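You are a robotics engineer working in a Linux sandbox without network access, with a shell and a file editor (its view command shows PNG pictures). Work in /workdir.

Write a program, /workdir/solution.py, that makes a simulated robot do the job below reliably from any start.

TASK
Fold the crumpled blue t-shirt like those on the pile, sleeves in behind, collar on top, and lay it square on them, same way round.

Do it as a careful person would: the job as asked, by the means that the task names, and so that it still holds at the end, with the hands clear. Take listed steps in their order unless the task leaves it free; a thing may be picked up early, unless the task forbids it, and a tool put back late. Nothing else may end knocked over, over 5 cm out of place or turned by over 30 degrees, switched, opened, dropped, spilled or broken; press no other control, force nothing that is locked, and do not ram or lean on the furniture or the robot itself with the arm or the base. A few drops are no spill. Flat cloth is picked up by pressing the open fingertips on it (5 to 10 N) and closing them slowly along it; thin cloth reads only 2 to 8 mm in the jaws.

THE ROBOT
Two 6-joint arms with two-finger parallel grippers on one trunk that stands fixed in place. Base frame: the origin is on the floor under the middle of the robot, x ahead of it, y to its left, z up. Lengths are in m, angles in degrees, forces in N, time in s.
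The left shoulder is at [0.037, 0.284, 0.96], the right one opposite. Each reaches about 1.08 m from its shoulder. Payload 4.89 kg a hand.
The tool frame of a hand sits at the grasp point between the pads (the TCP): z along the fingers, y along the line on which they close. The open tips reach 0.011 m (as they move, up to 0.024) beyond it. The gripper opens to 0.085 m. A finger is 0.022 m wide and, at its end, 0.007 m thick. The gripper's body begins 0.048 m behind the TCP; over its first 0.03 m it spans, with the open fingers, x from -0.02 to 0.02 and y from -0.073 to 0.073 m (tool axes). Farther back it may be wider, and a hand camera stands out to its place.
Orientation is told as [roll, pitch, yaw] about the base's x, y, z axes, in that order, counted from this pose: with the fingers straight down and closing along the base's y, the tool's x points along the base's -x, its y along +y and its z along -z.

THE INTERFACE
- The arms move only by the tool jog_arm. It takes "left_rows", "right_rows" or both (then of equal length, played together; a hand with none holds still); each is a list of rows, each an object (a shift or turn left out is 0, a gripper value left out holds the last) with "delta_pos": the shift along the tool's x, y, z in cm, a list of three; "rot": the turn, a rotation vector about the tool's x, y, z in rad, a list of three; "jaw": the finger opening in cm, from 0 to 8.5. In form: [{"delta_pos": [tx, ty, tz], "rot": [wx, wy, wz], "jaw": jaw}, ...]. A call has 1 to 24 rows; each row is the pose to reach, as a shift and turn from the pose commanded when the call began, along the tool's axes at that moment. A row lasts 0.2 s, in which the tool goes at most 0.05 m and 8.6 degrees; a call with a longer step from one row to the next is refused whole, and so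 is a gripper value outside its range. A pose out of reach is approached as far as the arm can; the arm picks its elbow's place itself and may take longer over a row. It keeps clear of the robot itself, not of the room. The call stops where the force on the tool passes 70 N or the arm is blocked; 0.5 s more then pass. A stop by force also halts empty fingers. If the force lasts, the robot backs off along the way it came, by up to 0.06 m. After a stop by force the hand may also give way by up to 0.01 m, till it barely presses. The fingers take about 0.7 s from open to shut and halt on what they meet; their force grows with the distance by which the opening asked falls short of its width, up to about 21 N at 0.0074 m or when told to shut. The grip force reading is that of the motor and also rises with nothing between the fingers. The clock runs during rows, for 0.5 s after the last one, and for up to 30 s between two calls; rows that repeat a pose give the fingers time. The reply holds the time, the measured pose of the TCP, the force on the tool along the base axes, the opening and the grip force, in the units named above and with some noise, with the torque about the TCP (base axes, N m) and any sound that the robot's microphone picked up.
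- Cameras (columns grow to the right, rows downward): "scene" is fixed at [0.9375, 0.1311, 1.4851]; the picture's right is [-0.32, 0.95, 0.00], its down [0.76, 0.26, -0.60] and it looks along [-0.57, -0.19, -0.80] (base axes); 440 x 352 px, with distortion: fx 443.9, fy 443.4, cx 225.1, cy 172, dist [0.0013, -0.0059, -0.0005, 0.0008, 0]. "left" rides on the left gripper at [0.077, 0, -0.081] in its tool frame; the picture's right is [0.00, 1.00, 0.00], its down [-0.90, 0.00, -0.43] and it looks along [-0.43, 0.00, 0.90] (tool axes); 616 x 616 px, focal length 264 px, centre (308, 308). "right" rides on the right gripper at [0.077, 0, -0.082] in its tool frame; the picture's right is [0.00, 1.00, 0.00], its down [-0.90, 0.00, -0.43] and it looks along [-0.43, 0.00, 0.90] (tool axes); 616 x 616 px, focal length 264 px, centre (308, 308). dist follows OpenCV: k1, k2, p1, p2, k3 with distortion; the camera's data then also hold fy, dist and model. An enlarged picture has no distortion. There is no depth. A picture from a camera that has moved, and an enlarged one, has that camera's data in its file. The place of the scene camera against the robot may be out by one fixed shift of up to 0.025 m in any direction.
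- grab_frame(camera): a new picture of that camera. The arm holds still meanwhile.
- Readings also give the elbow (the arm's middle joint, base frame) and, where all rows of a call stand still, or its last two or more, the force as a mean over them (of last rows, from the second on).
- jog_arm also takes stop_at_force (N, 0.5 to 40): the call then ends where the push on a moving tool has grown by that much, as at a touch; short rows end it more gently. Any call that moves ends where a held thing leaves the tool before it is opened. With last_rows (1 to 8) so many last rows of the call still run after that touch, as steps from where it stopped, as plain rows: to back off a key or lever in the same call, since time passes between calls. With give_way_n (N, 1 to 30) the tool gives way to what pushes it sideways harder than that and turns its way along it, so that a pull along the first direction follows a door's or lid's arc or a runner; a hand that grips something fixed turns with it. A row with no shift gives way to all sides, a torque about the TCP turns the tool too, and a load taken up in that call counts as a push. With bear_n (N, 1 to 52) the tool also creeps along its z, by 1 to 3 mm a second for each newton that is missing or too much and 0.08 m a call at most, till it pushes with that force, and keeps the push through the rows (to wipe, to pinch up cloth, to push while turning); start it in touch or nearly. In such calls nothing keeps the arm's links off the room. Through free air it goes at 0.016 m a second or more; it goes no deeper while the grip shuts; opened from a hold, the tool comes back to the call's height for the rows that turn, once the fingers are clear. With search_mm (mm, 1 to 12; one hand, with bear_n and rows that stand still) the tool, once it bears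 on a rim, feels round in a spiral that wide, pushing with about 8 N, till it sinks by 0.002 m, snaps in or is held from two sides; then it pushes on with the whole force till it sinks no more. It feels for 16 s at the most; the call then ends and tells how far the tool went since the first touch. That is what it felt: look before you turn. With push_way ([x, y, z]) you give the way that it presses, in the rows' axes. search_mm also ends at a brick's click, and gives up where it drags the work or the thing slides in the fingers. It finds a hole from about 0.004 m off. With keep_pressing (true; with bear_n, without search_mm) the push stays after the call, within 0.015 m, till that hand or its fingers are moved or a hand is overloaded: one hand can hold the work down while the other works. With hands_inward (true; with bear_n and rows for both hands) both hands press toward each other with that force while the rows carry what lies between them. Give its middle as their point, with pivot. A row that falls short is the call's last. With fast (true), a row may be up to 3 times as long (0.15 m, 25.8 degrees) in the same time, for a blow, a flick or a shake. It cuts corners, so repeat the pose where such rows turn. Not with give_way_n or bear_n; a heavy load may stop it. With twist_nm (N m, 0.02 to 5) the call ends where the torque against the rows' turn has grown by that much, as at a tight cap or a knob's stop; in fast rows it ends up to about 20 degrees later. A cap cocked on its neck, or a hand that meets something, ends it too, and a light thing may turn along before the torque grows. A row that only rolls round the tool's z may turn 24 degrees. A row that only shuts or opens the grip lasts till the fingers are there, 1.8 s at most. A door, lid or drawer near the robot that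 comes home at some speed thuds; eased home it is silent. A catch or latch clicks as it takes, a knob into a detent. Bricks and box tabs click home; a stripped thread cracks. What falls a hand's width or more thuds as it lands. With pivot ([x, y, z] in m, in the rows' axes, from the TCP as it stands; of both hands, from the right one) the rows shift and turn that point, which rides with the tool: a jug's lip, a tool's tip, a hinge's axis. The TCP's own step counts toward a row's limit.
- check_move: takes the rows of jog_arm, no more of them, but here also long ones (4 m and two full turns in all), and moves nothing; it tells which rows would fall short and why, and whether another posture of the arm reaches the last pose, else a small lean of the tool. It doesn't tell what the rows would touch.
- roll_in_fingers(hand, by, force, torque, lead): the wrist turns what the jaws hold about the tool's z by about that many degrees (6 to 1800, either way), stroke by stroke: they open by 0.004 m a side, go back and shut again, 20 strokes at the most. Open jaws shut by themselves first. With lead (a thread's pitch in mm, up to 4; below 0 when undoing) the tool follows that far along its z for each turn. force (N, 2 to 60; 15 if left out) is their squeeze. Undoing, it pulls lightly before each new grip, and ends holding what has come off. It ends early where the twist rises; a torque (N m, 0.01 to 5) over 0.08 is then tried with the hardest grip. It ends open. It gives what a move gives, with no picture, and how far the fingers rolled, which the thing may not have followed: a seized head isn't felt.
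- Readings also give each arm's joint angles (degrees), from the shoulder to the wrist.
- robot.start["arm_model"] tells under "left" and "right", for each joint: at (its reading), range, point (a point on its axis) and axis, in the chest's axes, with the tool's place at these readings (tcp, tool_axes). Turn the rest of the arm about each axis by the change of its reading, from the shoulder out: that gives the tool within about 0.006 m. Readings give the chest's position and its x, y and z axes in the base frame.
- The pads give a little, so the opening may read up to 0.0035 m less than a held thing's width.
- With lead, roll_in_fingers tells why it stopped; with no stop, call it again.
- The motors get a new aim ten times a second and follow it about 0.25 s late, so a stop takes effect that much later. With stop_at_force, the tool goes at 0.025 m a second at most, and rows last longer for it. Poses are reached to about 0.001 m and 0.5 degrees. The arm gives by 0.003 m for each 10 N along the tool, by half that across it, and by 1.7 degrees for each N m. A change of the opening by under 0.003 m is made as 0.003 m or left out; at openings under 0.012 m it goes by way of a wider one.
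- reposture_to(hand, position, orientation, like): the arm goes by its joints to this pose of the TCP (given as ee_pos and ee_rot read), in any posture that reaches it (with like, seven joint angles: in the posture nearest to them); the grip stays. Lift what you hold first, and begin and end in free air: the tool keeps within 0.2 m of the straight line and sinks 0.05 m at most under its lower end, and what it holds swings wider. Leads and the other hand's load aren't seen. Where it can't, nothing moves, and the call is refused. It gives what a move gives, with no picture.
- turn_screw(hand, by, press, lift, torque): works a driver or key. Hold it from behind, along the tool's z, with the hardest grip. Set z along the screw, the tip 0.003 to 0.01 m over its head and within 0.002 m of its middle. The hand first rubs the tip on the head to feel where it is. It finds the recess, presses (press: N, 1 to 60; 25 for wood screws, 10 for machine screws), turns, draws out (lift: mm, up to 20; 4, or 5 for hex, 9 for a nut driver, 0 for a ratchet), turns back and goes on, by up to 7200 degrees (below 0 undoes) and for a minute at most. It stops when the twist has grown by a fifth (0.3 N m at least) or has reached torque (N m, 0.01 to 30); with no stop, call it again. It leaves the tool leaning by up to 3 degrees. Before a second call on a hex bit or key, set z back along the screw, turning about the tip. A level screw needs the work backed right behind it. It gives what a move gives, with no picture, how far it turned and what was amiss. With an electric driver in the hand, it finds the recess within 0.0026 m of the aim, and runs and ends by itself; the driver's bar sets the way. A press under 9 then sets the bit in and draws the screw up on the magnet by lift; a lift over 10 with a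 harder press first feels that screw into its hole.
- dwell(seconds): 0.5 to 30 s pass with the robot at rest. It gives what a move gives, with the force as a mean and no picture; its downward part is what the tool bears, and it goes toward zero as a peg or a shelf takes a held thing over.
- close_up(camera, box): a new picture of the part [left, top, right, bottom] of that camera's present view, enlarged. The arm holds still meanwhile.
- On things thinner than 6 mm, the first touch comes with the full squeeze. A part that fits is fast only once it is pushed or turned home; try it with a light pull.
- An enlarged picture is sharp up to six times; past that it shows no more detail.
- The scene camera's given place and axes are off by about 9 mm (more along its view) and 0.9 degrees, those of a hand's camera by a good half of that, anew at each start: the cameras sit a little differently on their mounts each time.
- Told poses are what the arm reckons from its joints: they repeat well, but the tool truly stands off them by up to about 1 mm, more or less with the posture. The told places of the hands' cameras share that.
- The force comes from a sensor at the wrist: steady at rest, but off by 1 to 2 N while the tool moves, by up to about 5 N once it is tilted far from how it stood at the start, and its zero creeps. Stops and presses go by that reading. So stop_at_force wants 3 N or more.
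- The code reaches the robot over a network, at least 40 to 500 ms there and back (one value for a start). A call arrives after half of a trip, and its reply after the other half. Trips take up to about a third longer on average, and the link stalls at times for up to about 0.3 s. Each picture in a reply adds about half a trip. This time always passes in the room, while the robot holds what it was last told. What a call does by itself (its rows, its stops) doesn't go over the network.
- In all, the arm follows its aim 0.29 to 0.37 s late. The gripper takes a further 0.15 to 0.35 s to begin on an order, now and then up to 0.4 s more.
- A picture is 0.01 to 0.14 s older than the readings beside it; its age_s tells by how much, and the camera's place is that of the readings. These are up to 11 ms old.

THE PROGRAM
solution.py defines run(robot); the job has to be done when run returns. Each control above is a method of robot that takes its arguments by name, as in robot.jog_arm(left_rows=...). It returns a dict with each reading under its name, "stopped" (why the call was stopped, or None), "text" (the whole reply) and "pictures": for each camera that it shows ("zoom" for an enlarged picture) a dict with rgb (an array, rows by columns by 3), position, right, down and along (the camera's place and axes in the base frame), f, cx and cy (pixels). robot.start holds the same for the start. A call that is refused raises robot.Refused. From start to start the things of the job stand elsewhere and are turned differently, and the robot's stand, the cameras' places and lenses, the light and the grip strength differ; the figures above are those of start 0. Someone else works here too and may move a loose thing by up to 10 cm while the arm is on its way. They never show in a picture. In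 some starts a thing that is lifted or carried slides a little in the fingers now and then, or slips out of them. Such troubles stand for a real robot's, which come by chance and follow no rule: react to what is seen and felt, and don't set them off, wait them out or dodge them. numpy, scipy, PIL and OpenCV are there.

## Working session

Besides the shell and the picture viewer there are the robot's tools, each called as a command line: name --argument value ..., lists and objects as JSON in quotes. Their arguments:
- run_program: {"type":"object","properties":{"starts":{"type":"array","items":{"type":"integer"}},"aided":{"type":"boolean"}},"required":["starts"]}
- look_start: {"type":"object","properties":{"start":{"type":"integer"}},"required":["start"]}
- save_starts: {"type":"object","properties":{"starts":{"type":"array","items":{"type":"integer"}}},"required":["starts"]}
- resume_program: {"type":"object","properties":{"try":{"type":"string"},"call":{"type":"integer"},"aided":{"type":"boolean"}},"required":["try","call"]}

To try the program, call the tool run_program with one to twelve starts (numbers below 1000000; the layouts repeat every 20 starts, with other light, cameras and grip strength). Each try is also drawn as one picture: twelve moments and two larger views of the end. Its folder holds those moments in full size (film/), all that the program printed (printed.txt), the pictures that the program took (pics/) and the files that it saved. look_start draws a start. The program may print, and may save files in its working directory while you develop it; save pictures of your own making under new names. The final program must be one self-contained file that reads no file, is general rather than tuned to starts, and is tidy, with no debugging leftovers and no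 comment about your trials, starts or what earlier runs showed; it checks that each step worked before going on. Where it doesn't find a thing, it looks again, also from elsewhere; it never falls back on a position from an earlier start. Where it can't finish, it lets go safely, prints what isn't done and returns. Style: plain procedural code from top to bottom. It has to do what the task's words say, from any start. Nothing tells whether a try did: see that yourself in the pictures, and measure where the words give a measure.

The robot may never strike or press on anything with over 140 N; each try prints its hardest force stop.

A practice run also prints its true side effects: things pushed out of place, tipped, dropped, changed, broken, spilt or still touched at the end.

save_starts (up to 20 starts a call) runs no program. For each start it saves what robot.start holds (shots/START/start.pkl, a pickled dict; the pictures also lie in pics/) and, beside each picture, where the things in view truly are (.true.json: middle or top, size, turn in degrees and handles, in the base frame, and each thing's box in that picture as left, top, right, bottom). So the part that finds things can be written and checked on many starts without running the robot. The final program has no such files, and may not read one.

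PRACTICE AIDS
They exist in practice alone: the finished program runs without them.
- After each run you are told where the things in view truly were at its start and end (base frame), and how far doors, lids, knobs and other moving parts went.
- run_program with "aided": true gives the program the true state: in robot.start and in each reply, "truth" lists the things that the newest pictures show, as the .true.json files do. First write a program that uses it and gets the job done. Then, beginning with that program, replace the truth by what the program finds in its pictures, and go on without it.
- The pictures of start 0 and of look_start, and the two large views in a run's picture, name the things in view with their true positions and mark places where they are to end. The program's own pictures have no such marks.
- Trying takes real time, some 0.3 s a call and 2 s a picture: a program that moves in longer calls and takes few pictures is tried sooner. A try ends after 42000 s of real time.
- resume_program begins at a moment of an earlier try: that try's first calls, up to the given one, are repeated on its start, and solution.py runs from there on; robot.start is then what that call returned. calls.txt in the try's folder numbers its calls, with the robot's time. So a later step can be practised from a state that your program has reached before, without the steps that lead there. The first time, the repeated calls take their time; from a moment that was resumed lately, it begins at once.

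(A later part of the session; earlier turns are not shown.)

View /workdir/v/starts0.jpg

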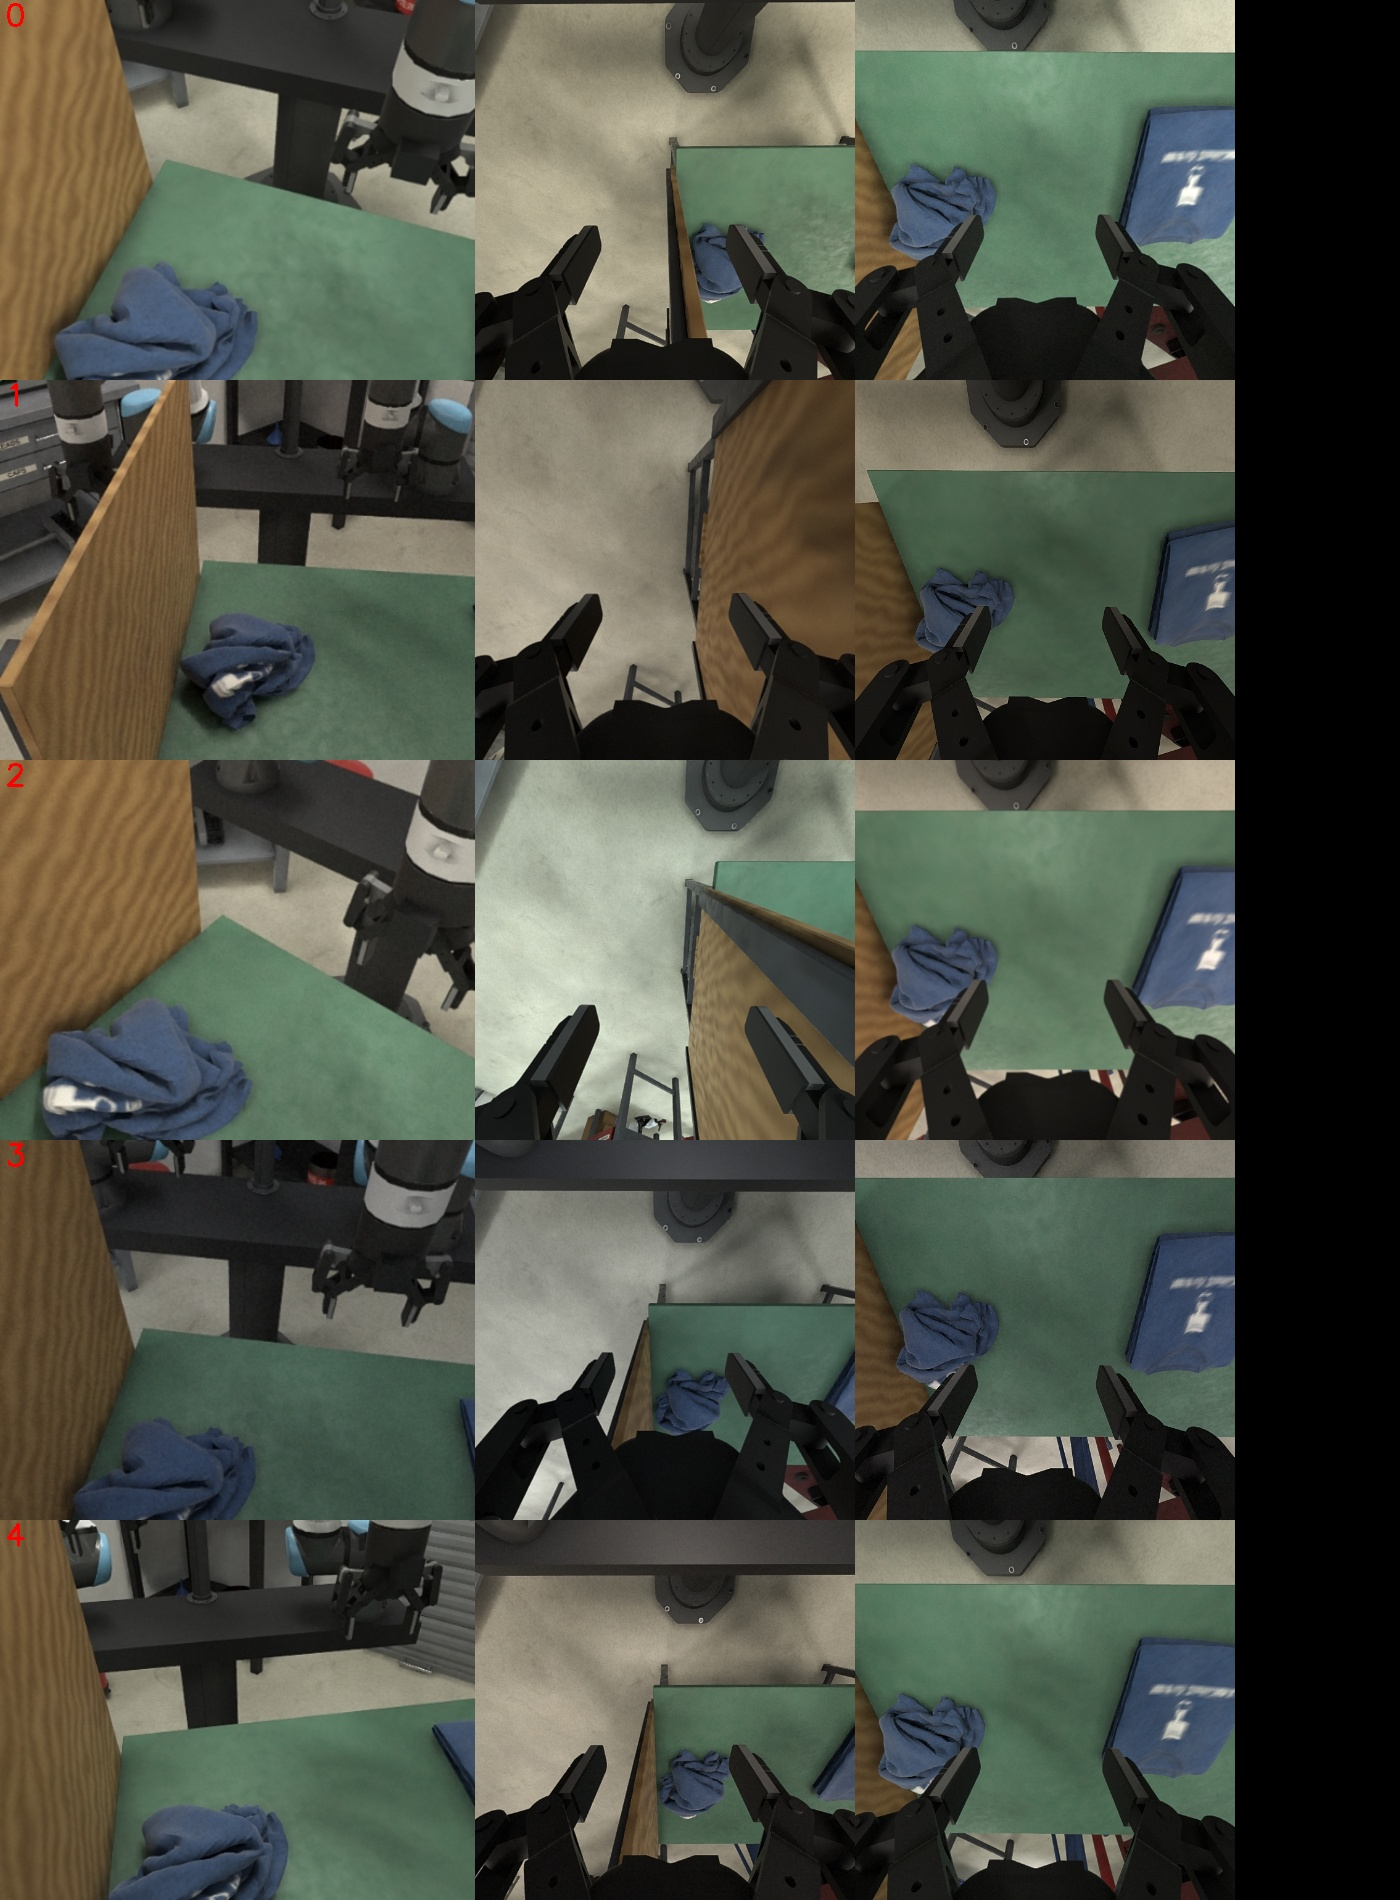

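View /workdir/v/starts2.jpg

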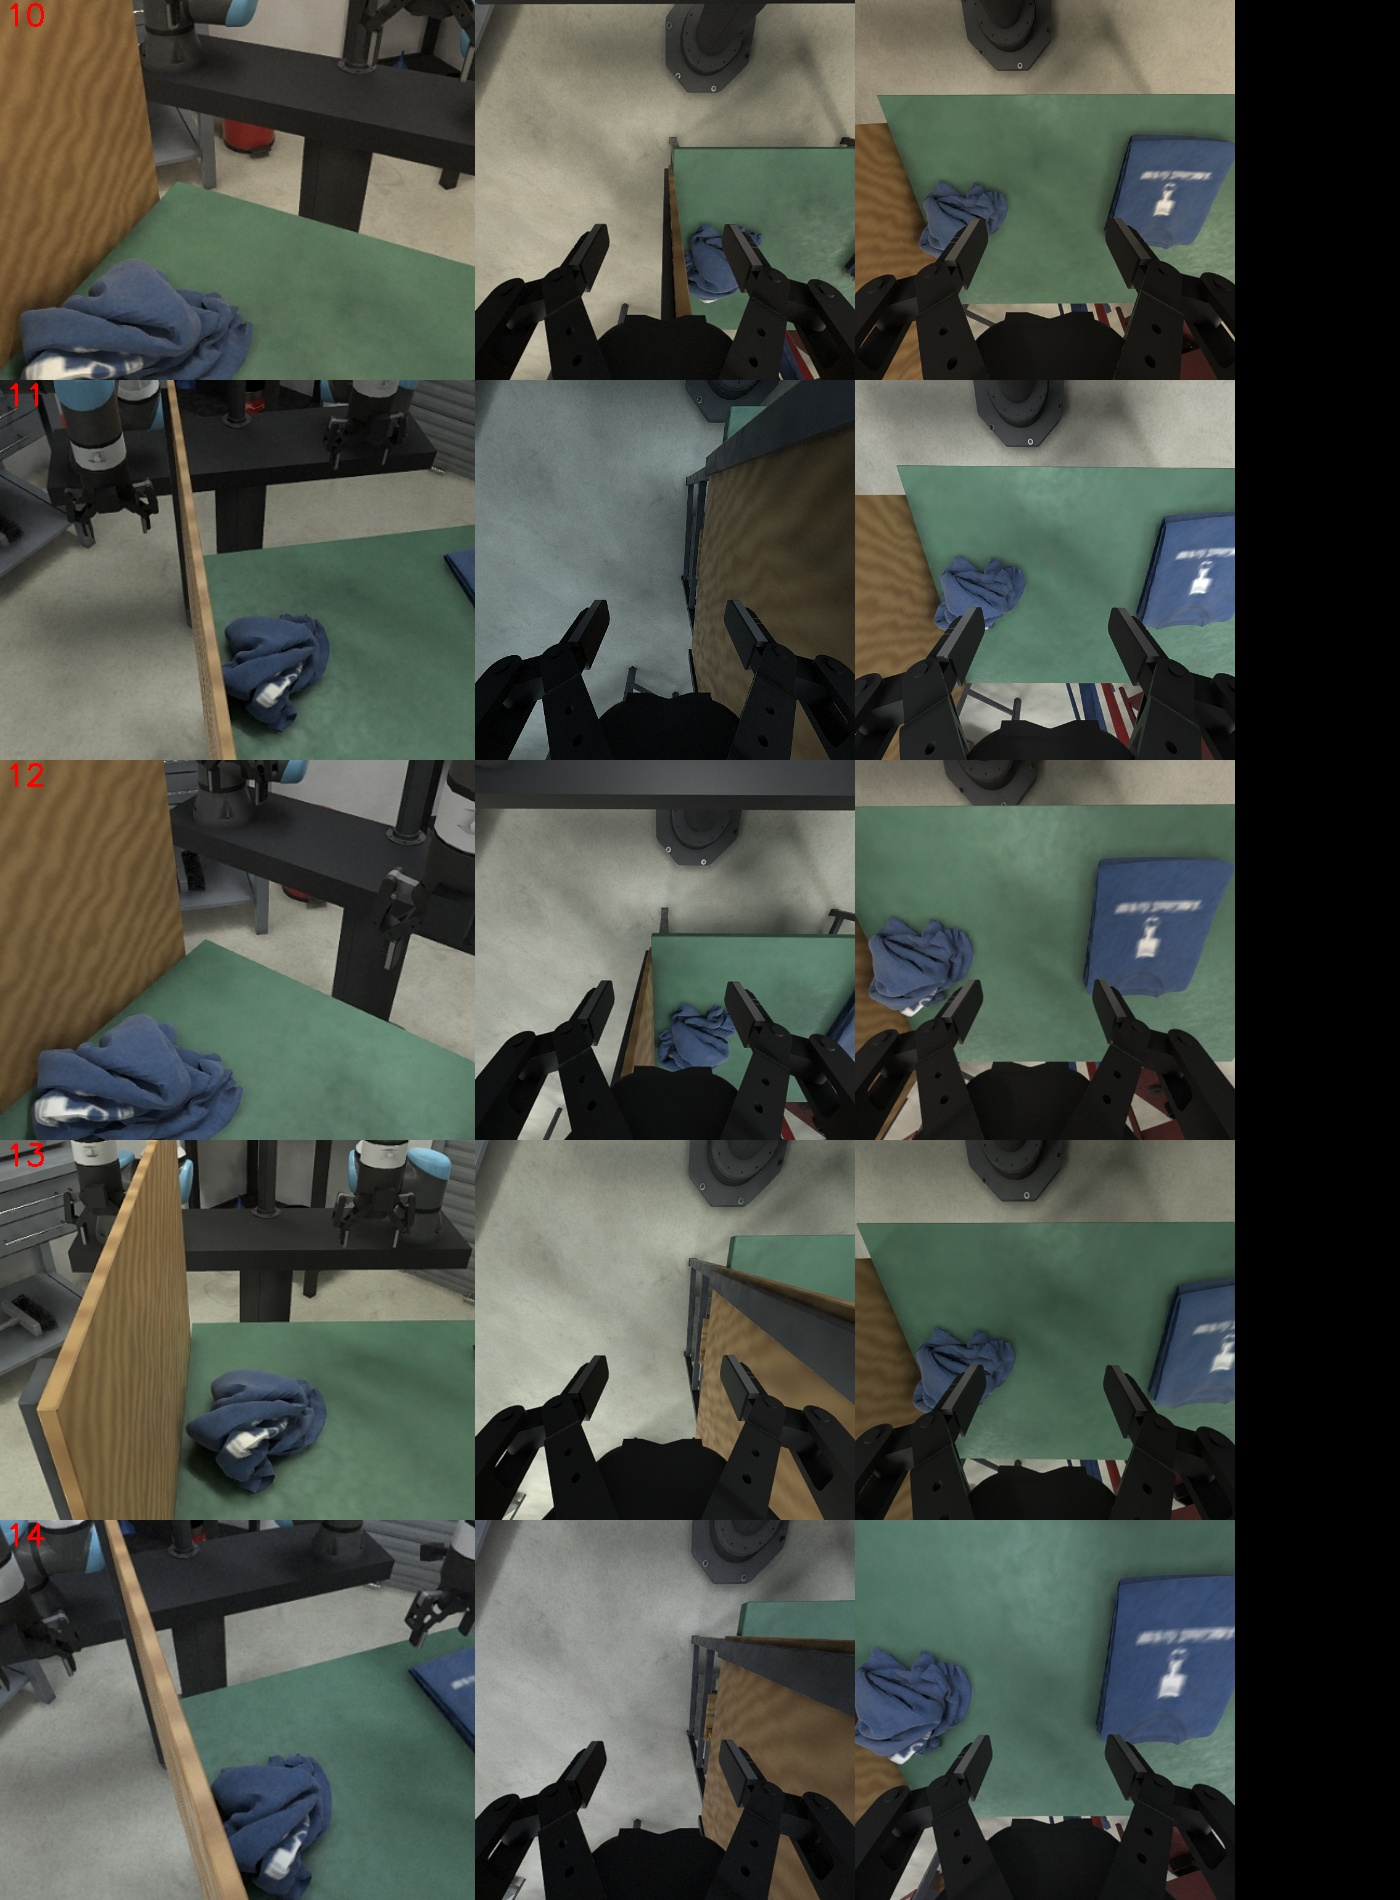

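```bash
cd /workdir; python3 -c "
import pickle, json, numpy as np
for i in range(20):
    s=pickle.load(open(f'shots/{i}/start.pkl','rb'))
    p=s['pictures']
    print(i,s['left_ee_pos'],s['right_ee_pos'],s['right_joint angles'],'scene',p['scene']['position'],p['scene']['f'],p['scene']['rgb'].shape,p['left']['f'],p['left']['rgb'].shape, np.round(p['left']['position']-s['left_ee_pos'],3),p['left']['along'])
for i in range(20):
    for c in ('scene','right','left'):
        t=json.load(open(f'shots/{i}/pics/000_{c}.true.json'))
        for th in t['things']:
            if 'crumpled' not in th['name'] and 'blue' not in th['name']: print(i,c,th)
"
```

```text
0 [0.5912, 0.1929, 1.034] [0.4132, -0.2331, 1.0573] [8.2, -14.9, 0.0, 115.4, 100.5, 89.9, 8.2] scene [0.9375 0.1311 1.4851] 443.9 (352, 440, 3) 263.7 (616, 616, 3) [-0.077  0.     0.081] [ 4.307e-01  8.000e-04 -9.025e-01]
1 [0.5376, 0.1594, 1.033] [0.6964, -0.3328, 1.0585] [-4.2, 19.4, 0.0, 79.5, 98.9, 90.0, -4.3] scene [ 1.4403 -0.0291  1.5887] 478.0 (352, 440, 3) 263.7 (616, 616, 3) [-0.077  0.     0.081] [ 4.300e-01  5.000e-04 -9.029e-01]
2 [0.5919, 0.1952, 1.0297] [0.5095, -0.3167, 1.1036] [-4.0, -6.6, 0.0, 102.0, 95.3, 90.0, -4.1] scene [0.9493 0.2691 1.4419] 478.0 (352, 440, 3) 263.7 (616, 616, 3) [-0.077 -0.001  0.081] [ 4.316e-01 -9.000e-04 -9.021e-01]
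3 [0.6207, 0.1903, 1.0675] [0.3569, -0.1526, 1.084] [22.4, -15.4, 0.0, 111.8, 96.3, 90.0, 22.4] scene [1.0053 0.088  1.4724] 414.3 (352, 440, 3) 263.7 (616, 616, 3) [-0.077 -0.     0.081] [ 0.4313 -0.0016 -0.9023]
4 [0.5693, 0.2292, 1.0314] [0.3492, -0.1686, 1.1022] [20.4, -18.2, 0.0, 111.1, 92.8, 89.8, 20.3] scene [ 1.1108 -0.0517  1.3589] 404.7 (352, 440, 3) 263.7 (616, 616, 3) [-0.077  0.     0.081] [ 4.290e-01  9.000e-04 -9.033e-01]
5 [0.5316, 0.1787, 1.0797] [0.6836, -0.4192, 1.0339] [-12.4, 17.5, 0.0, 85.7, 103.2, 90.0, -12.3] scene [0.9901 0.3826 1.3498] 478.0 (352, 440, 3) 263.7 (616, 616, 3) [-0.077 -0.     0.081] [ 4.318e-01  8.000e-04 -9.020e-01]
6 [0.6429, 0.1946, 1.0382] [0.5187, -0.3199, 1.0723] [-4.3, -4.9, 0.0, 105.0, 100.2, 90.0, -4.3] scene [ 1.0613 -0.1137  1.4634] 443.0 (352, 440, 3) 263.7 (616, 616, 3) [-0.077  0.     0.081] [ 4.311e-01  1.000e-04 -9.023e-01]
7 [0.533, 0.1737, 1.01] [0.5353, -0.3255, 1.0421] [-4.8, -1.8, 0.0, 106.7, 104.9, 90.0, -4.8] scene [0.9209 0.2734 1.4188] 478.0 (352, 440, 3) 263.7 (616, 616, 3) [-0.075 -0.     0.077] [ 4.302e-01 -2.000e-04 -9.028e-01]
8 [0.5365, 0.1634, 1.103] [0.6701, -0.2954, 1.1062] [-0.9, 15.9, 0.0, 77.1, 93.0, 90.0, -0.9] scene [ 1.0401 -0.1302  1.4913] 478.0 (352, 440, 3) 263.7 (616, 616, 3) [-0.076  0.     0.081] [ 4.290e-01  9.000e-04 -9.033e-01]
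9 [0.5884, 0.1566, 1.0523] [0.6518, -0.3551, 1.1128] [-6.7, 12.1, 0.0, 80.9, 93.0, 90.1, -6.9] scene [ 1.1548 -0.1987  1.4185] 464.7 (352, 440, 3) 263.7 (616, 616, 3) [-0.077 -0.     0.081] [ 0.4288  0.0018 -0.9034]
10 [0.5279, 0.1876, 1.0937] [0.4176, -0.2242, 1.0484] [9.4, -13.3, 0.0, 115.5, 102.1, 89.9, 9.5] scene [1.0445 0.2284 1.3311] 467.8 (352, 440, 3) 263.7 (616, 616, 3) [-0.077  0.     0.081] [ 0.4288  0.0013 -0.9034]
11 [0.5452, 0.1305, 1.0946] [0.6362, -0.3278, 1.0683] [-4.2, 11.0, 0.0, 88.8, 99.9, 90.0, -4.2] scene [ 1.2975 -0.2263  1.6985] 478.0 (352, 440, 3) 263.7 (616, 616, 3) [-0.077  0.     0.081] [ 0.4309  0.0015 -0.9024]
12 [0.6122, 0.2605, 1.0493] [0.3516, -0.1641, 1.0343] [21.0, -16.0, 0.0, 119.6, 103.5, 89.8, 20.9] scene [0.9999 0.315  1.4122] 478.0 (352, 440, 3) 263.7 (616, 616, 3) [-0.077  0.     0.081] [ 4.313e-01  2.000e-04 -9.023e-01]
13 [0.5398, 0.1533, 1.0179] [0.5167, -0.3407, 1.0175] [-7.0, -3.8, 0.0, 112.3, 108.5, 90.0, -7.0] scene [ 1.4305 -0.101   1.4985] 478.0 (352, 440, 3) 263.7 (616, 616, 3) [-0.076 -0.     0.081] [ 0.4306 -0.002  -0.9025]
14 [0.6724, 0.2492, 1.0257] [0.5458, -0.3651, 1.0229] [-9.5, -0.5, 0.0, 108.3, 107.9, 90.0, -9.4] scene [ 1.068  -0.2321  1.4997] 406.6 (352, 440, 3) 263.7 (616, 616, 3) [-0.076  0.     0.081] [ 0.4326  0.0014 -0.9016]
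15 [0.5773, 0.2168, 1.066] [0.6671, -0.3172, 1.023] [-3.0, 16.7, 0.0, 88.4, 105.1, 89.9, -3.0] scene [0.8352 0.5072 1.3302] 478.0 (352, 440, 3) 263.7 (616, 616, 3) [-0.076 -0.001  0.081] [ 0.4308 -0.0012 -0.9024]
16 [0.5153, 0.2209, 1.0545] [0.5479, -0.3557, 1.0347] [-8.3, -0.5, 0.0, 106.5, 106.1, 90.0, -8.3] scene [ 1.0193 -0.1113  1.4793] 415.9 (352, 440, 3) 263.7 (616, 616, 3) [-0.077 -0.     0.081] [ 0.4326  0.0018 -0.9016]
17 [0.6408, 0.1957, 1.0899] [0.6497, -0.3119, 1.0382] [-2.5, 14.1, 0.0, 89.5, 103.5, 90.0, -2.5] scene [ 1.1024 -0.2081  1.4621] 474.3 (352, 440, 3) 263.7 (616, 616, 3) [-0.077  0.     0.081] [ 4.296e-01 -9.000e-04 -9.030e-01]
18 [0.5466, 0.1241, 1.0522] [0.5975, -0.3427, 1.0157] [-6.1, 7.3, 0.0, 101.1, 108.5, 90.0, -6.2] scene [ 0.9581 -0.2376  1.4865] 478.0 (352, 440, 3) 263.7 (616, 616, 3) [-0.077 -0.     0.081] [ 4.296e-01  6.000e-04 -9.030e-01]
19 [0.6815, 0.2645, 1.0253] [0.645, -0.4028, 1.1175] [-11.6, 10.6, 0.0, 82.1, 92.7, 90.0, -11.6] scene [ 1.2878 -0.0414  1.428 ] 398.0 (352, 440, 3) 263.7 (616, 616, 3) [-0.077 -0.     0.081] [ 0.4295  0.0011 -0.903 ]
4 scene {'name': 'folded work t-shirt', 'centre': [0.697, 0.54, 0.769], 'size': [0.286, 0.372, 0.02], 'yaw': -93.0, 'tilt': 0, 'foot_top_z': [0.76, 0.779], 'box': [401, 184, 455, 275]}
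4 scene {'name': 'folded work t-shirt', 'centre': [0.689, 0.538, 0.749], 'size': [0.286, 0.372, 0.02], 'yaw': -95.0, 'tilt': 0, 'foot_top_z': [0.736, 0.762], 'box': [400, 191, 455, 291]}
4 right {'name': 'folded work t-shirt', 'centre': [0.697, 0.54, 0.769], 'size': [0.286, 0.372, 0.02], 'yaw': -93.0, 'tilt': 0, 'foot_top_z': [0.76, 0.779], 'box': [553, 349, 616, 458]}
4 right {'name': 'folded work t-shirt', 'centre': [0.689, 0.538, 0.749], 'size': [0.286, 0.372, 0.02], 'yaw': -95.0, 'tilt': 0, 'foot_top_z': [0.736, 0.762], 'box': [547, 332, 616, 441]}
4 left {'name': 'folded work t-shirt', 'centre': [0.697, 0.54, 0.769], 'size': [0.286, 0.372, 0.02], 'yaw': -93.0, 'tilt': 0, 'foot_top_z': [0.76, 0.779], 'box': [412, 202, 616, 419]}
4 left {'name': 'folded work t-shirt', 'centre': [0.689, 0.538, 0.749], 'size': [0.286, 0.372, 0.02], 'yaw': -95.0, 'tilt': 0, 'foot_top_z': [0.736, 0.762], 'box': [400, 189, 616, 391]}
12 scene {'name': 'folded work t-shirt', 'centre': [0.691, 0.515, 0.769], 'size': [0.286, 0.372, 0.02], 'yaw': -88.0, 'tilt': 0, 'foot_top_z': [0.76, 0.779]}
12 scene {'name': 'folded work t-shirt', 'centre': [0.684, 0.514, 0.749], 'size': [0.286, 0.372, 0.02], 'yaw': -91.0, 'tilt': 0, 'foot_top_z': [0.736, 0.762]}
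12 right {'name': 'folded work t-shirt', 'centre': [0.691, 0.515, 0.769], 'size': [0.286, 0.372, 0.02], 'yaw': -88.0, 'tilt': 0, 'foot_top_z': [0.76, 0.779], 'box': [579, 394, 616, 484]}
12 right {'name': 'folded work t-shirt', 'centre': [0.684, 0.514, 0.749], 'size': [0.286, 0.372, 0.02], 'yaw': -91.0, 'tilt': 0, 'foot_top_z': [0.736, 0.762], 'box': [567, 372, 616, 453]}
12 left {'name': 'folded work t-shirt', 'centre': [0.691, 0.515, 0.769], 'size': [0.286, 0.372, 0.02], 'yaw': -88.0, 'tilt': 0, 'foot_top_z': [0.76, 0.779], 'box': [374, 162, 615, 386]}
12 left {'name': 'folded work t-shirt', 'centre': [0.684, 0.514, 0.749], 'size': [0.286, 0.372, 0.02], 'yaw': -91.0, 'tilt': 0, 'foot_top_z': [0.736, 0.762], 'box': [369, 157, 596, 366]}
14 scene {'name': 'folded work t-shirt', 'centre': [0.697, 0.518, 0.769], 'size': [0.286, 0.372, 0.02], 'yaw': -87.0, 'tilt': 0, 'foot_top_z': [0.76, 0.779], 'box': [381, 112, 455, 223]}
14 scene {'name': 'folded work t-shirt', 'centre': [0.689, 0.517, 0.749], 'size': [0.286, 0.372, 0.02], 'yaw': -90.0, 'tilt': 0, 'foot_top_z': [0.736, 0.762], 'box': [378, 135, 455, 235]}
14 right {'name': 'folded work t-shirt', 'centre': [0.697, 0.518, 0.769], 'size': [0.286, 0.372, 0.02], 'yaw': -87.0, 'tilt': 0, 'foot_top_z': [0.76, 0.779]}
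14 right {'name': 'folded work t-shirt', 'centre': [0.689, 0.517, 0.749], 'size': [0.286, 0.372, 0.02], 'yaw': -90.0, 'tilt': 0, 'foot_top_z': [0.736, 0.762]}
14 left {'name': 'folded work t-shirt', 'centre': [0.697, 0.518, 0.769], 'size': [0.286, 0.372, 0.02], 'yaw': -87.0, 'tilt': 0, 'foot_top_z': [0.76, 0.779], 'box': [396, 90, 616, 365]}
14 left {'name': 'folded work t-shirt', 'centre': [0.689, 0.517, 0.749], 'size': [0.286, 0.372, 0.02], 'yaw': -90.0, 'tilt': 0, 'foot_top_z': [0.736, 0.762], 'box': [390, 88, 612, 345]}
19 scene {'name': 'folded work t-shirt', 'centre': [0.692, 0.552, 0.769], 'size': [0.286, 0.372, 0.02], 'yaw': -89.0, 'tilt': 0, 'foot_top_z': [0.76, 0.779], 'box': [418, 182, 455, 255]}
19 scene {'name': 'folded work t-shirt', 'centre': [0.685, 0.55, 0.749], 'size': [0.286, 0.372, 0.02], 'yaw': -91.0, 'tilt': 0, 'foot_top_z': [0.736, 0.762], 'box': [416, 185, 455, 272]}
19 right {'name': 'folded work t-shirt', 'centre': [0.692, 0.552, 0.769], 'size': [0.286, 0.372, 0.02], 'yaw': -89.0, 'tilt': 0, 'foot_top_z': [0.76, 0.779]}
19 right {'name': 'folded work t-shirt', 'centre': [0.685, 0.55, 0.749], 'size': [0.286, 0.372, 0.02], 'yaw': -91.0, 'tilt': 0, 'foot_top_z': [0.736, 0.762]}
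19 left {'name': 'folded work t-shirt', 'centre': [0.692, 0.552, 0.769], 'size': [0.286, 0.372, 0.02], 'yaw': -89.0, 'tilt': 0, 'foot_top_z': [0.76, 0.779], 'box': [409, 74, 616, 362]}
19 left {'name': 'folded work t-shirt', 'centre': [0.685, 0.55, 0.749], 'size': [0.286, 0.372, 0.02], 'yaw': -91.0, 'tilt': 0, 'foot_top_z': [0.736, 0.762], 'box': [402, 70, 616, 337]}
```

View /workdir/shots/12/pics/000_left.png

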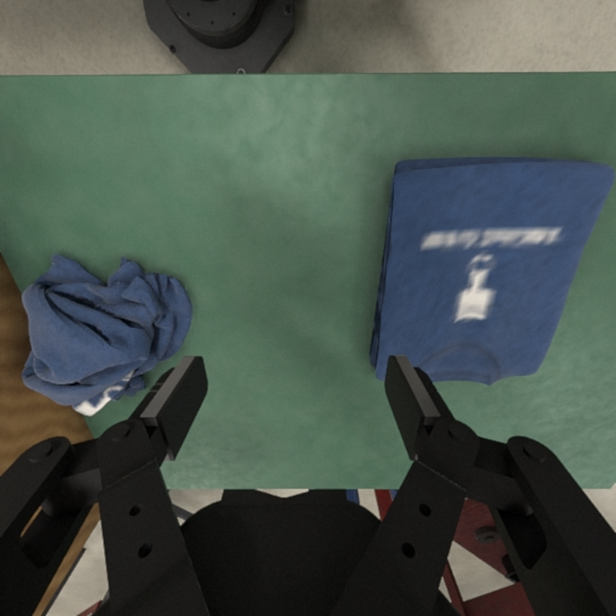

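```bash
cd /workdir; cat > util.py <<'E'
import numpy as np, cv2, pickle, json
def proj(p, P):
    d=np.asarray(P,float)-np.asarray(p['position'])
    z=d@np.asarray(p['along']); x=d@np.asarray(p['right'])/z; y=d@np.asarray(p['down'])/z
    if 'dist' in p:
        k1,k2,p1,p2,k3=p['dist']; r2=x*x+y*y; k=1+k1*r2+k2*r2*r2+k3*r2**3
        x,y=x*k+2*p1*x*y+p2*(r2+2*x*x), y*k+p1*(r2+2*y*y)+2*p2*x*y
    return np.stack([p['cx']+p['f']*x,p['cy']+p.get('fy',p['f'])*y],-1),z
def ray(p,u,v):
    return np.asarray(p['along'])+np.asarray(p['right'])*(u-p['cx'])/p['f']+np.asarray(p['down'])*(v-p['cy'])/p.get('fy',p['f'])
def hit(p,u,v,val,ax=2):
    r=ray(p,u,v); o=np.asarray(p['position']); return o+r*(val-o[ax])/r[ax]
def rect(p,z,x0=0.3,x1=1.3,y0=-0.4,y1=1.1,s=0.002):
    xs=np.arange(x0,x1,s); ys=np.arange(y0,y1,s)
    X,Y=np.meshgrid(xs,ys,indexing='ij')
    uv,d=proj(p,np.stack([X,Y,np.full_like(X,z)],-1))
    uv[d<0.01]=-100
    return cv2.remap(np.ascontiguousarray(p['rgb']),uv[...,0].astype('f4'),uv[...,1].astype('f4'),cv2.INTER_LINEAR)
def grid(im,x0=0.3,y0=-0.4,s=0.002):
    im=im.copy()
    for x in np.arange(-1,2,0.1):
        r=int(round((x-x0)/s))
        if 0<=r<im.shape[0]: cv2.line(im,(0,r),(8,r),(255,255,0),1); cv2.putText(im,'%.1f'%x,(10,r+4),0,0.35,(255,255,0),1)
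        c=int(round((x-y0)/s))
        if 0<=c<im.shape[1]: cv2.line(im,(c,0),(c,8),(255,255,0),1); cv2.putText(im,'%.1f'%x,(c-10,20),0,0.35,(255,255,0),1)
        for y in np.arange(-1,2,0.1):
            c=int(round((y-y0)/s))
            if 0<=r<im.shape[0] and 0<=c<im.shape[1]: im[r,c]=(255,255,0)
    return im
def loadpic(path):
    p=json.load(open(path[:-4]+'.json')); p['rgb']=cv2.imread(path)[...,::-1].copy()
    for k in ('position','right','down','along'): p[k]=np.array(p[k])
    return p
def start(i): return pickle.load(open(f'/workdir/shots/{i}/start.pkl','rb'))
def save(path,rgb): cv2.imwrite(path,np.ascontiguousarray(rgb[...,::-1]))
E
python3 -c "
from util import *
a=[grid(rect(start(i)['pictures'][c],0.738)) for i,c in ((12,'left'),(10,'left'),(12,'right'),(4,'right'))]
save('v/a.jpg',np.vstack([np.hstack(a[:2]),np.hstack(a[2:])]))
ims=[cv2.resize(start(i)['pictures']['scene']['rgb'],None,fx=1.6,fy=1.6) for i in (1,11,13,19)]
save('v/b.jpg',np.vstack([np.hstack(ims[:2]),np.hstack(ims[2:])]))
"
```

```text
(no output)
```

View /workdir/v/a.jpg

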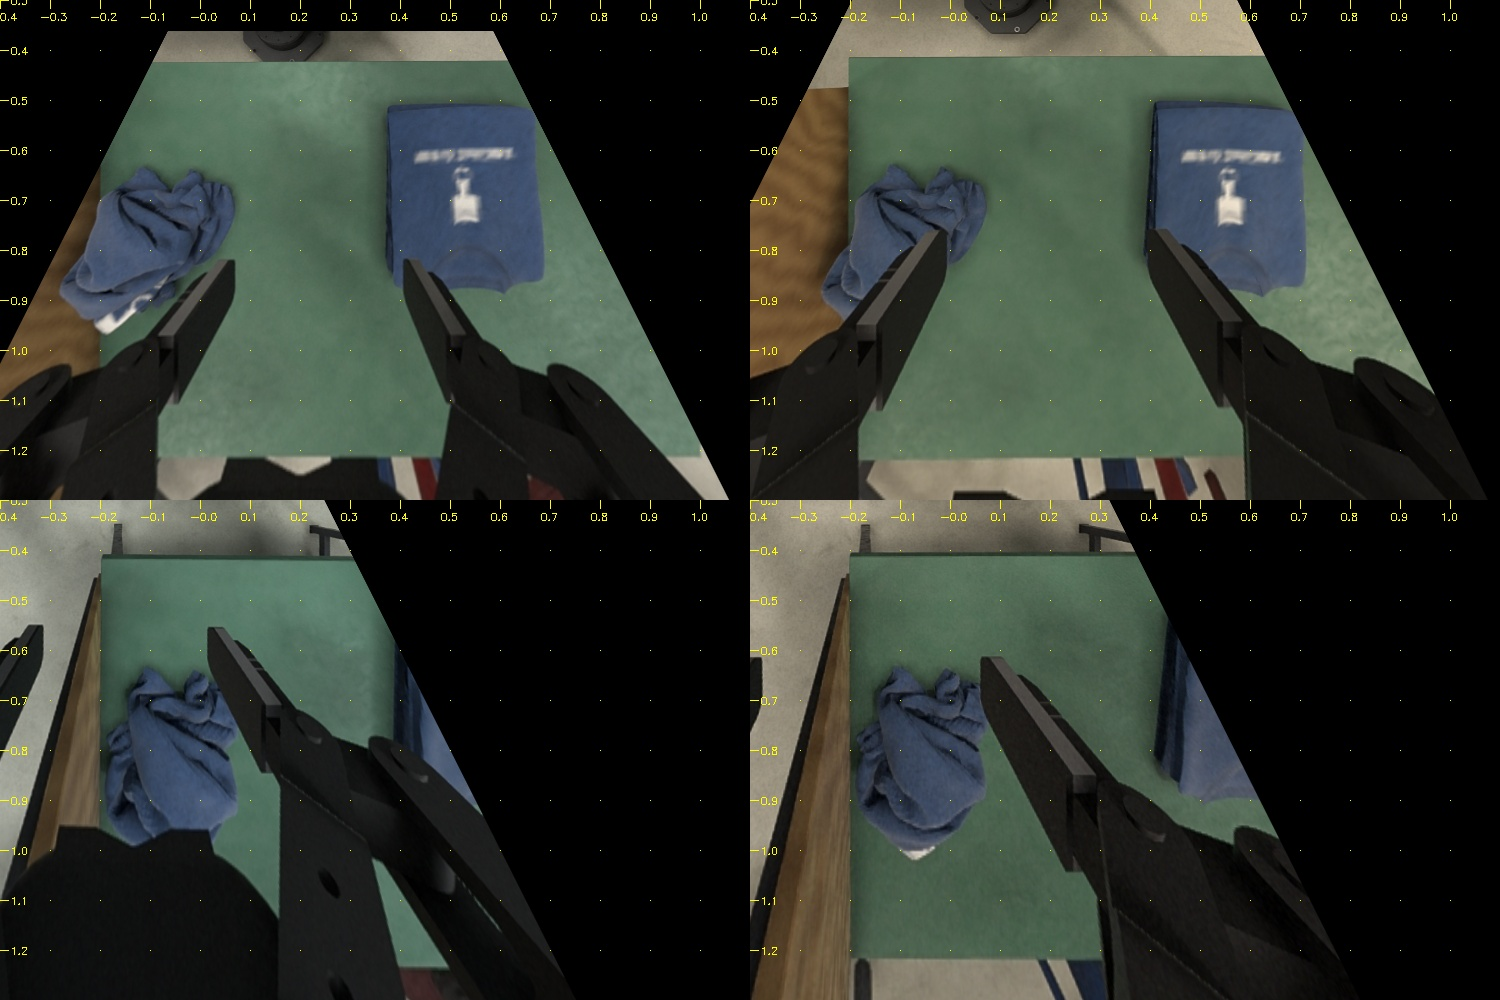

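View /workdir/v/b.jpg

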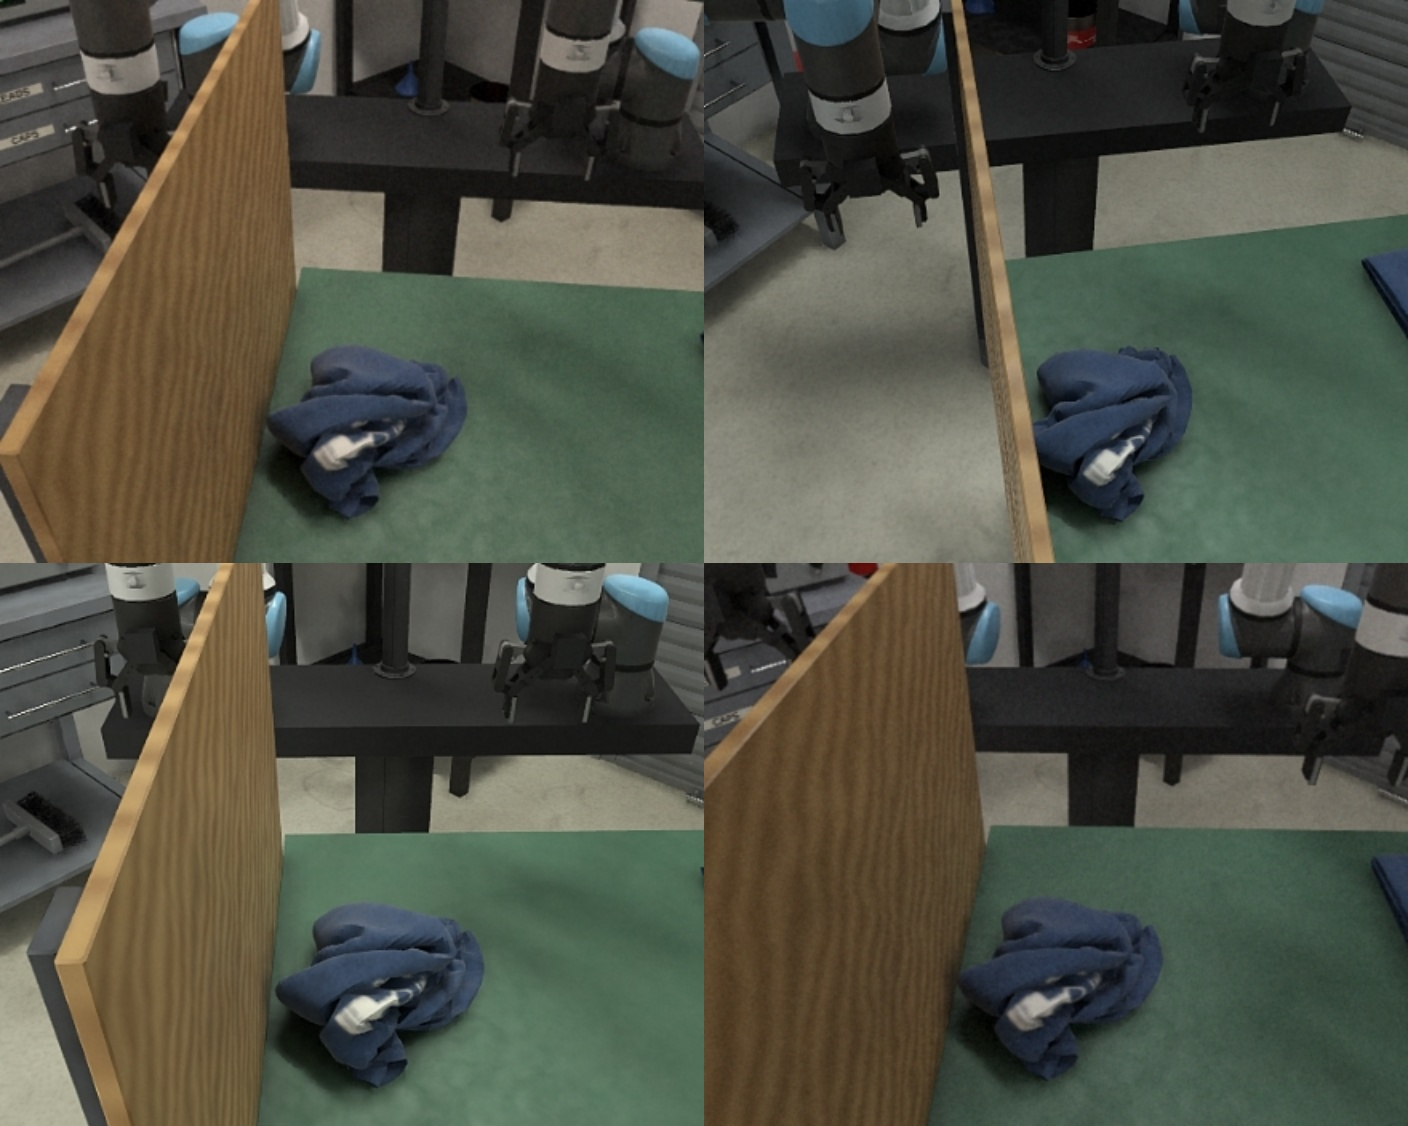

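```bash
cd /workdir; python3 -c "
from util import *
p=start(13)['pictures']['scene']; print(hit(p,83/1.6,400/1.6,-0.203,1), hit(p,262/1.6,0,-0.203,1))
p=start(1)['pictures']['scene']; print(hit(p,20/1.6,455/1.6,-0.203,1), hit(p,277/1.6,2,-0.203,1), hit(p,296/1.6,288/1.6,-0.203,1))
p=start(10)['pictures']['left']; print(hit(p,52,200,0.74))
"; which gcc g++ cc clang tcc rustc go; pip list 2>/dev/null; lscpu | head -20
```

```text
[ 1.22391862 -0.203       1.29273108] [ 0.54800604 -0.203       1.24663181]
[ 1.23593505 -0.203       1.30295668] [ 0.55646545 -0.203       1.26699342] [ 0.56171842 -0.203       0.83336302]
[ 0.47510467 -0.20263653  0.74      ]which: no gcc in (/usr/local/sbin:/usr/local/bin:/usr/sbin:/usr/bin:/sbin:/bin)
which: no g++ in (/usr/local/sbin:/usr/local/bin:/usr/sbin:/usr/bin:/sbin:/bin)
which: no cc in (/usr/local/sbin:/usr/local/bin:/usr/sbin:/usr/bin:/sbin:/bin)
which: no clang in (/usr/local/sbin:/usr/local/bin:/usr/sbin:/usr/bin:/sbin:/bin)
which: no tcc in (/usr/local/sbin:/usr/local/bin:/usr/sbin:/usr/bin:/sbin:/bin)
which: no rustc in (/usr/local/sbin:/usr/local/bin:/usr/sbin:/usr/bin:/sbin:/bin)
which: no go in (/usr/local/sbin:/usr/local/bin:/usr/sbin:/usr/bin:/sbin:/bin)
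bash: lscpu: command not found
```

```bash
cd /workdir; python3 - <<'E'
import pkgutil
print(sorted(m.name for m in pkgutil.iter_modules() if 'site-packages' in getattr(m.module_finder,'path','')))
E
cat > base.py <<'E'
import time
import numpy as np
import cv2
from scipy.spatial.transform import Rotation as Rot

DOWN = np.diag([-1.0, 1.0, -1.0])
S = {}


def note(reply):
    S['last'] = reply
    return reply


def pos(hand):
    return np.array(S['last'][hand + '_ee_pos'], float)


def axes(hand):
    return Rot.from_euler('xyz', S['last'][hand + '_ee_rot'], degrees=True).as_matrix() @ DOWN


def rpy(r=0, p=0, y=0):
    return Rot.from_euler('xyz', [r, p, y], degrees=True).as_matrix() @ DOWN


def row(hand, p, R, jaw=None):
    R0 = axes(hand)
    out = {'delta_pos': (100 * R0.T @ (p - pos(hand))).tolist(),
           'rot': Rot.from_matrix(R0.T @ R).as_rotvec().tolist()}
    if jaw is not None:
        out['jaw'] = float(jaw)
    return out


def play(tracks, **options):
    """tracks: hand -> list of (position, axes, jaw), one entry a row."""
    n = max(len(t) for t in tracks.values())
    tracks = {h: t + [t[-1]] * (n - len(t)) for h, t in tracks.items()}
    size = int(np.ceil(n / np.ceil(n / 20)))
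    for i in range(0, n, size):
        rows = {h + '_rows': [row(h, *w) for w in t[i:i + size]] for h, t in tracks.items()}
        r = note(S['robot'].jog_arm(**rows, **options))
        if r['stopped']:
            print('stopped:', r['stopped'])
            return r
    return r


def track(hand, ways, step=0.045, turn=7.5, jaw=None, n=None):
    p0, R0 = pos(hand), axes(hand)
    out = []
    for w in ways:
        p1 = np.array(w[0], float)
        R1 = R0 if w[1] is None else w[1]
        v = Rot.from_matrix(R1 @ R0.T).as_rotvec()
        k = n or max(1, int(np.ceil(max(np.linalg.norm(p1 - p0) / step, np.degrees(np.linalg.norm(v)) / turn))))
        for i in range(1, k + 1):
            out.append((p0 + (p1 - p0) * i / k, Rot.from_rotvec(v * i / k).as_matrix() @ R0, jaw))
        p0, R0 = p1, R1
    return out


def go(hand, p, R=None, step=0.045, jaw=None, **options):
    return play({hand: track(hand, [(p, R)], step, jaw=jaw)}, **options)


def show(tag):
    r = S['last']
    print(f"[{tag}] t={r['time_s']} wall={time.time()-S['t0']:.0f}", *[f"{h[0]}: {r[h+'_ee_pos']} {r[h+'_ee_rot']} F{r[h+'_force']} w{r[h+'_gripper_width']} g{r[h+'_gripper_force']}" for h in ('left', 'right')], sep='\n   ')
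    for t in r.get('truth', []) or []:
        if 'own_corners' in t:
            print('   truth', {k: t[k] for k in t if k not in ('box', 'name')})


def init(robot):
    S['robot'] = robot
    S['t0'] = time.time()
    note(robot.start)

E
cat > exp.py <<'E'
def run(robot):
    init(robot)
    show('start')
    p = pos('right')
    ways = []
    if p[0] > 0.45:
        ways.append(((p[0], min(p[1], -0.38), p[2]), None))
        p = np.array(ways[-1][0])
    ways.append(((0.32, p[1], 1.1), None))
    ways.append(((0.30, -0.05, 1.15), rpy(0, 0, 0)))
    r = play({'right': track('right', ways), 'left': track('left', [((0.75, 0.15, 1.25), rpy(0, 0, 0))])})
    print(r['text']); print(r['pictures'].keys(), r.keys())
    show('moved')
    r = robot.grab_frame(camera='left'); print(r['text']); print(r.keys(), r['pictures'].keys()); print(r.get('truth'))
    show('pic')
    r = robot.close_up(camera='left', box=[130, 150, 310, 330]); print(r['text'])
    show('zoom')
    go('left', (0.76, -0.06, 0.92), rpy(0, 0, 0))
    show('above')
    go('left', (0.76, -0.06, 0.80), step=0.03)
    show('down')
    go('left', (0.76, -0.06, 0.80), jaw=0)
    show('shut')
    go('left', (0.70, 0.1, 1.2))
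    show('up')
    go('left', (0.62, 0.2, 1.5))
    show('up2')
    note(robot.dwell(seconds=2))
    show('dwell')
    robot.grab_frame(camera='scene')
    go('right', (0.25, -0.15, 1.3), rpy(0, -60, 40))
    show('look')
    robot.grab_frame(camera='right')
E
cat base.py exp.py > solution.py
```

```text
['OpenGL', 'PIL', 'absl', 'etils', 'fsspec', 'glfw', 'importlib_resources', 'mujoco', 'numpy', 'scipy', 'typing_extensions', 'zipp']
```

run_program --starts '[0]' --aided true

```text
start 0: the program ran to its end; ended at 24 s after 12 calls; force stops 0; side effects: work tee is still touched; picture: runs/003_start0/film.png
truly, at the start (base frame, m): blue work t-shirt middle [0.759, -0.069, 0.779], its own corners (two of the hem, then the upper outer ends) [[0.64, -0.013, 0.742], [0.715, -0.046, 0.742], [0.74, -0.135, 0.741], [0.692, 0.059, 0.741]], the middle of its top edge [0.879, -0.091, 0.742], 14% lying open
truly, at the end (base frame, m): blue work t-shirt middle [0.67, 0.126, 1.212], its own corners (two of the hem, then the upper outer ends) [[0.619, 0.134, 1.058], [0.665, 0.1, 1.102], [0.672, 0.069, 1.076], [0.624, 0.155, 1.045]], the middle of its top edge [0.794, 0.147, 1.093], 9% lying open
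 [0.7599, -0.0605, 0.7998] [-0.2, 0.3, 0.0] F[-0.2, -0.1, 1.7] w0.0375 g2.5
   r: [0.3036, -0.0869, 1.1399] [0.1, 0.0, 0.0] F[0.1, -0.1, -0.6] w0.0851 g0.0
   truth {'centre': [0.76, -0.068, 0.772], 'corners': [[0.803, -0.188, 0.787], [0.904, -0.073, 0.743], [0.686, 0.069, 0.75], [0.625, -0.118, 0.747]], 'top_z': 0.834, 'own_corners': [[0.64, -0.013, 0.742], [0.715, -0.046, 0.742], [0.74, -0.135, 0.741], [0.692, 0.059, 0.741]], 'lies_open': 0.14, 'neck': [0.879, -0.089, 0.742]}
[up] t=14.6 wall=112
   l: [0.6994, 0.1002, 1.2003] [-0.3, 0.2, -0.1] F[0.4, 0.2, -1.7] w0.0148 g18.4
   r: [0.3037, -0.0869, 1.1399] [0.1, 0.0, 0.0] F[0.3, 0.0, -0.7] w0.0851 g0.0
   truth {'centre': [0.703, 0.086, 1.092], 'corners': [[0.83, 0.095, 0.973], [0.764, 0.173, 0.988], [0.57, 0.045, 1.053], [0.688, -0.016, 0.983]], 'top_z': 1.224, 'own_corners': [[0.651, 0.097, 0.939], [0.697, 0.06, 0.982], [0.704, 0.033, 0.956], [0.657, 0.119, 0.925]], 'lies_open': 0.09, 'neck': [0.827, 0.104, 0.973]}
[up2] t=16.4 wall=142
   l: [0.6655, 0.1402, 1.3198] [-0.2, -0.2, -0.1] F[0.1, 0.4, -1.1] w0.0148 g18.7
   r: [0.3036, -0.0867, 1.1399] [0.1, 0.0, 0.1] F[-0.3, -0.3, -0.5] w0.0851 g0.2
   truth {'centre': [0.67, 0.125, 1.212], 'corners': [[0.657, 0.022, 1.103], [0.796, 0.137, 1.093], [0.731, 0.211, 1.107], [0.538, 0.084, 1.171]], 'top_z': 1.344, 'own_corners': [[0.62, 0.133, 1.058], [0.665, 0.098, 1.102], [0.674, 0.07, 1.076], [0.625, 0.154, 1.044]], 'lies_open': 0.09, 'neck': [0.793, 0.147, 1.093]}
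[dwell] t=19.3 wall=184
   l: [0.6656, 0.1405, 1.32] [-0.1, -0.2, -0.1] F[0.1, 0.5, -1.2] w0.0148 g18.6
   r: [0.3037, -0.0869, 1.1399] [0.1, 0.0, 0.0] F[-0.3, -0.2, -0.6] w0.0851 g0.1
   truth {'centre': [0.67, 0.126, 1.212], 'corners': [[0.657, 0.02, 1.104], [0.797, 0.138, 1.094], [0.731, 0.213, 1.107], [0.537, 0.085, 1.171]], 'top_z': 1.344, 'own_corners': [[0.619, 0.134, 1.058], [0.665, 0.1, 1.102], [0.672, 0.069, 1.076], [0.624, 0.155, 1.045]], 'lies_open': 0.09, 'neck': [0.795, 0.148, 1.093]}
[look] t=23.1 wall=242
   l: [0.6656, 0.1406, 1.32] [-0.2, -0.2, -0.1] F[-0.3, 0.2, -1.6] w0.0148 g17.4
   r: [0.2498, -0.1489, 1.3004] [-0.7, -60.0, 40.7] F[-1.0, 1.1, -0.2] w0.0851 g0.1
   truth {'centre': [0.67, 0.126, 1.212], 'corners': [[0.645, 0.02, 1.103], [0.798, 0.137, 1.094], [0.73, 0.212, 1.107], [0.537, 0.086, 1.172]], 'top_z': 1.344, 'own_corners': [[0.619, 0.134, 1.058], [0.665, 0.1, 1.102], [0.672, 0.069, 1.075], [0.623, 0.155, 1.045]], 'lies_open': 0.09, 'neck': [0.795, 0.147, 1.093]}
```

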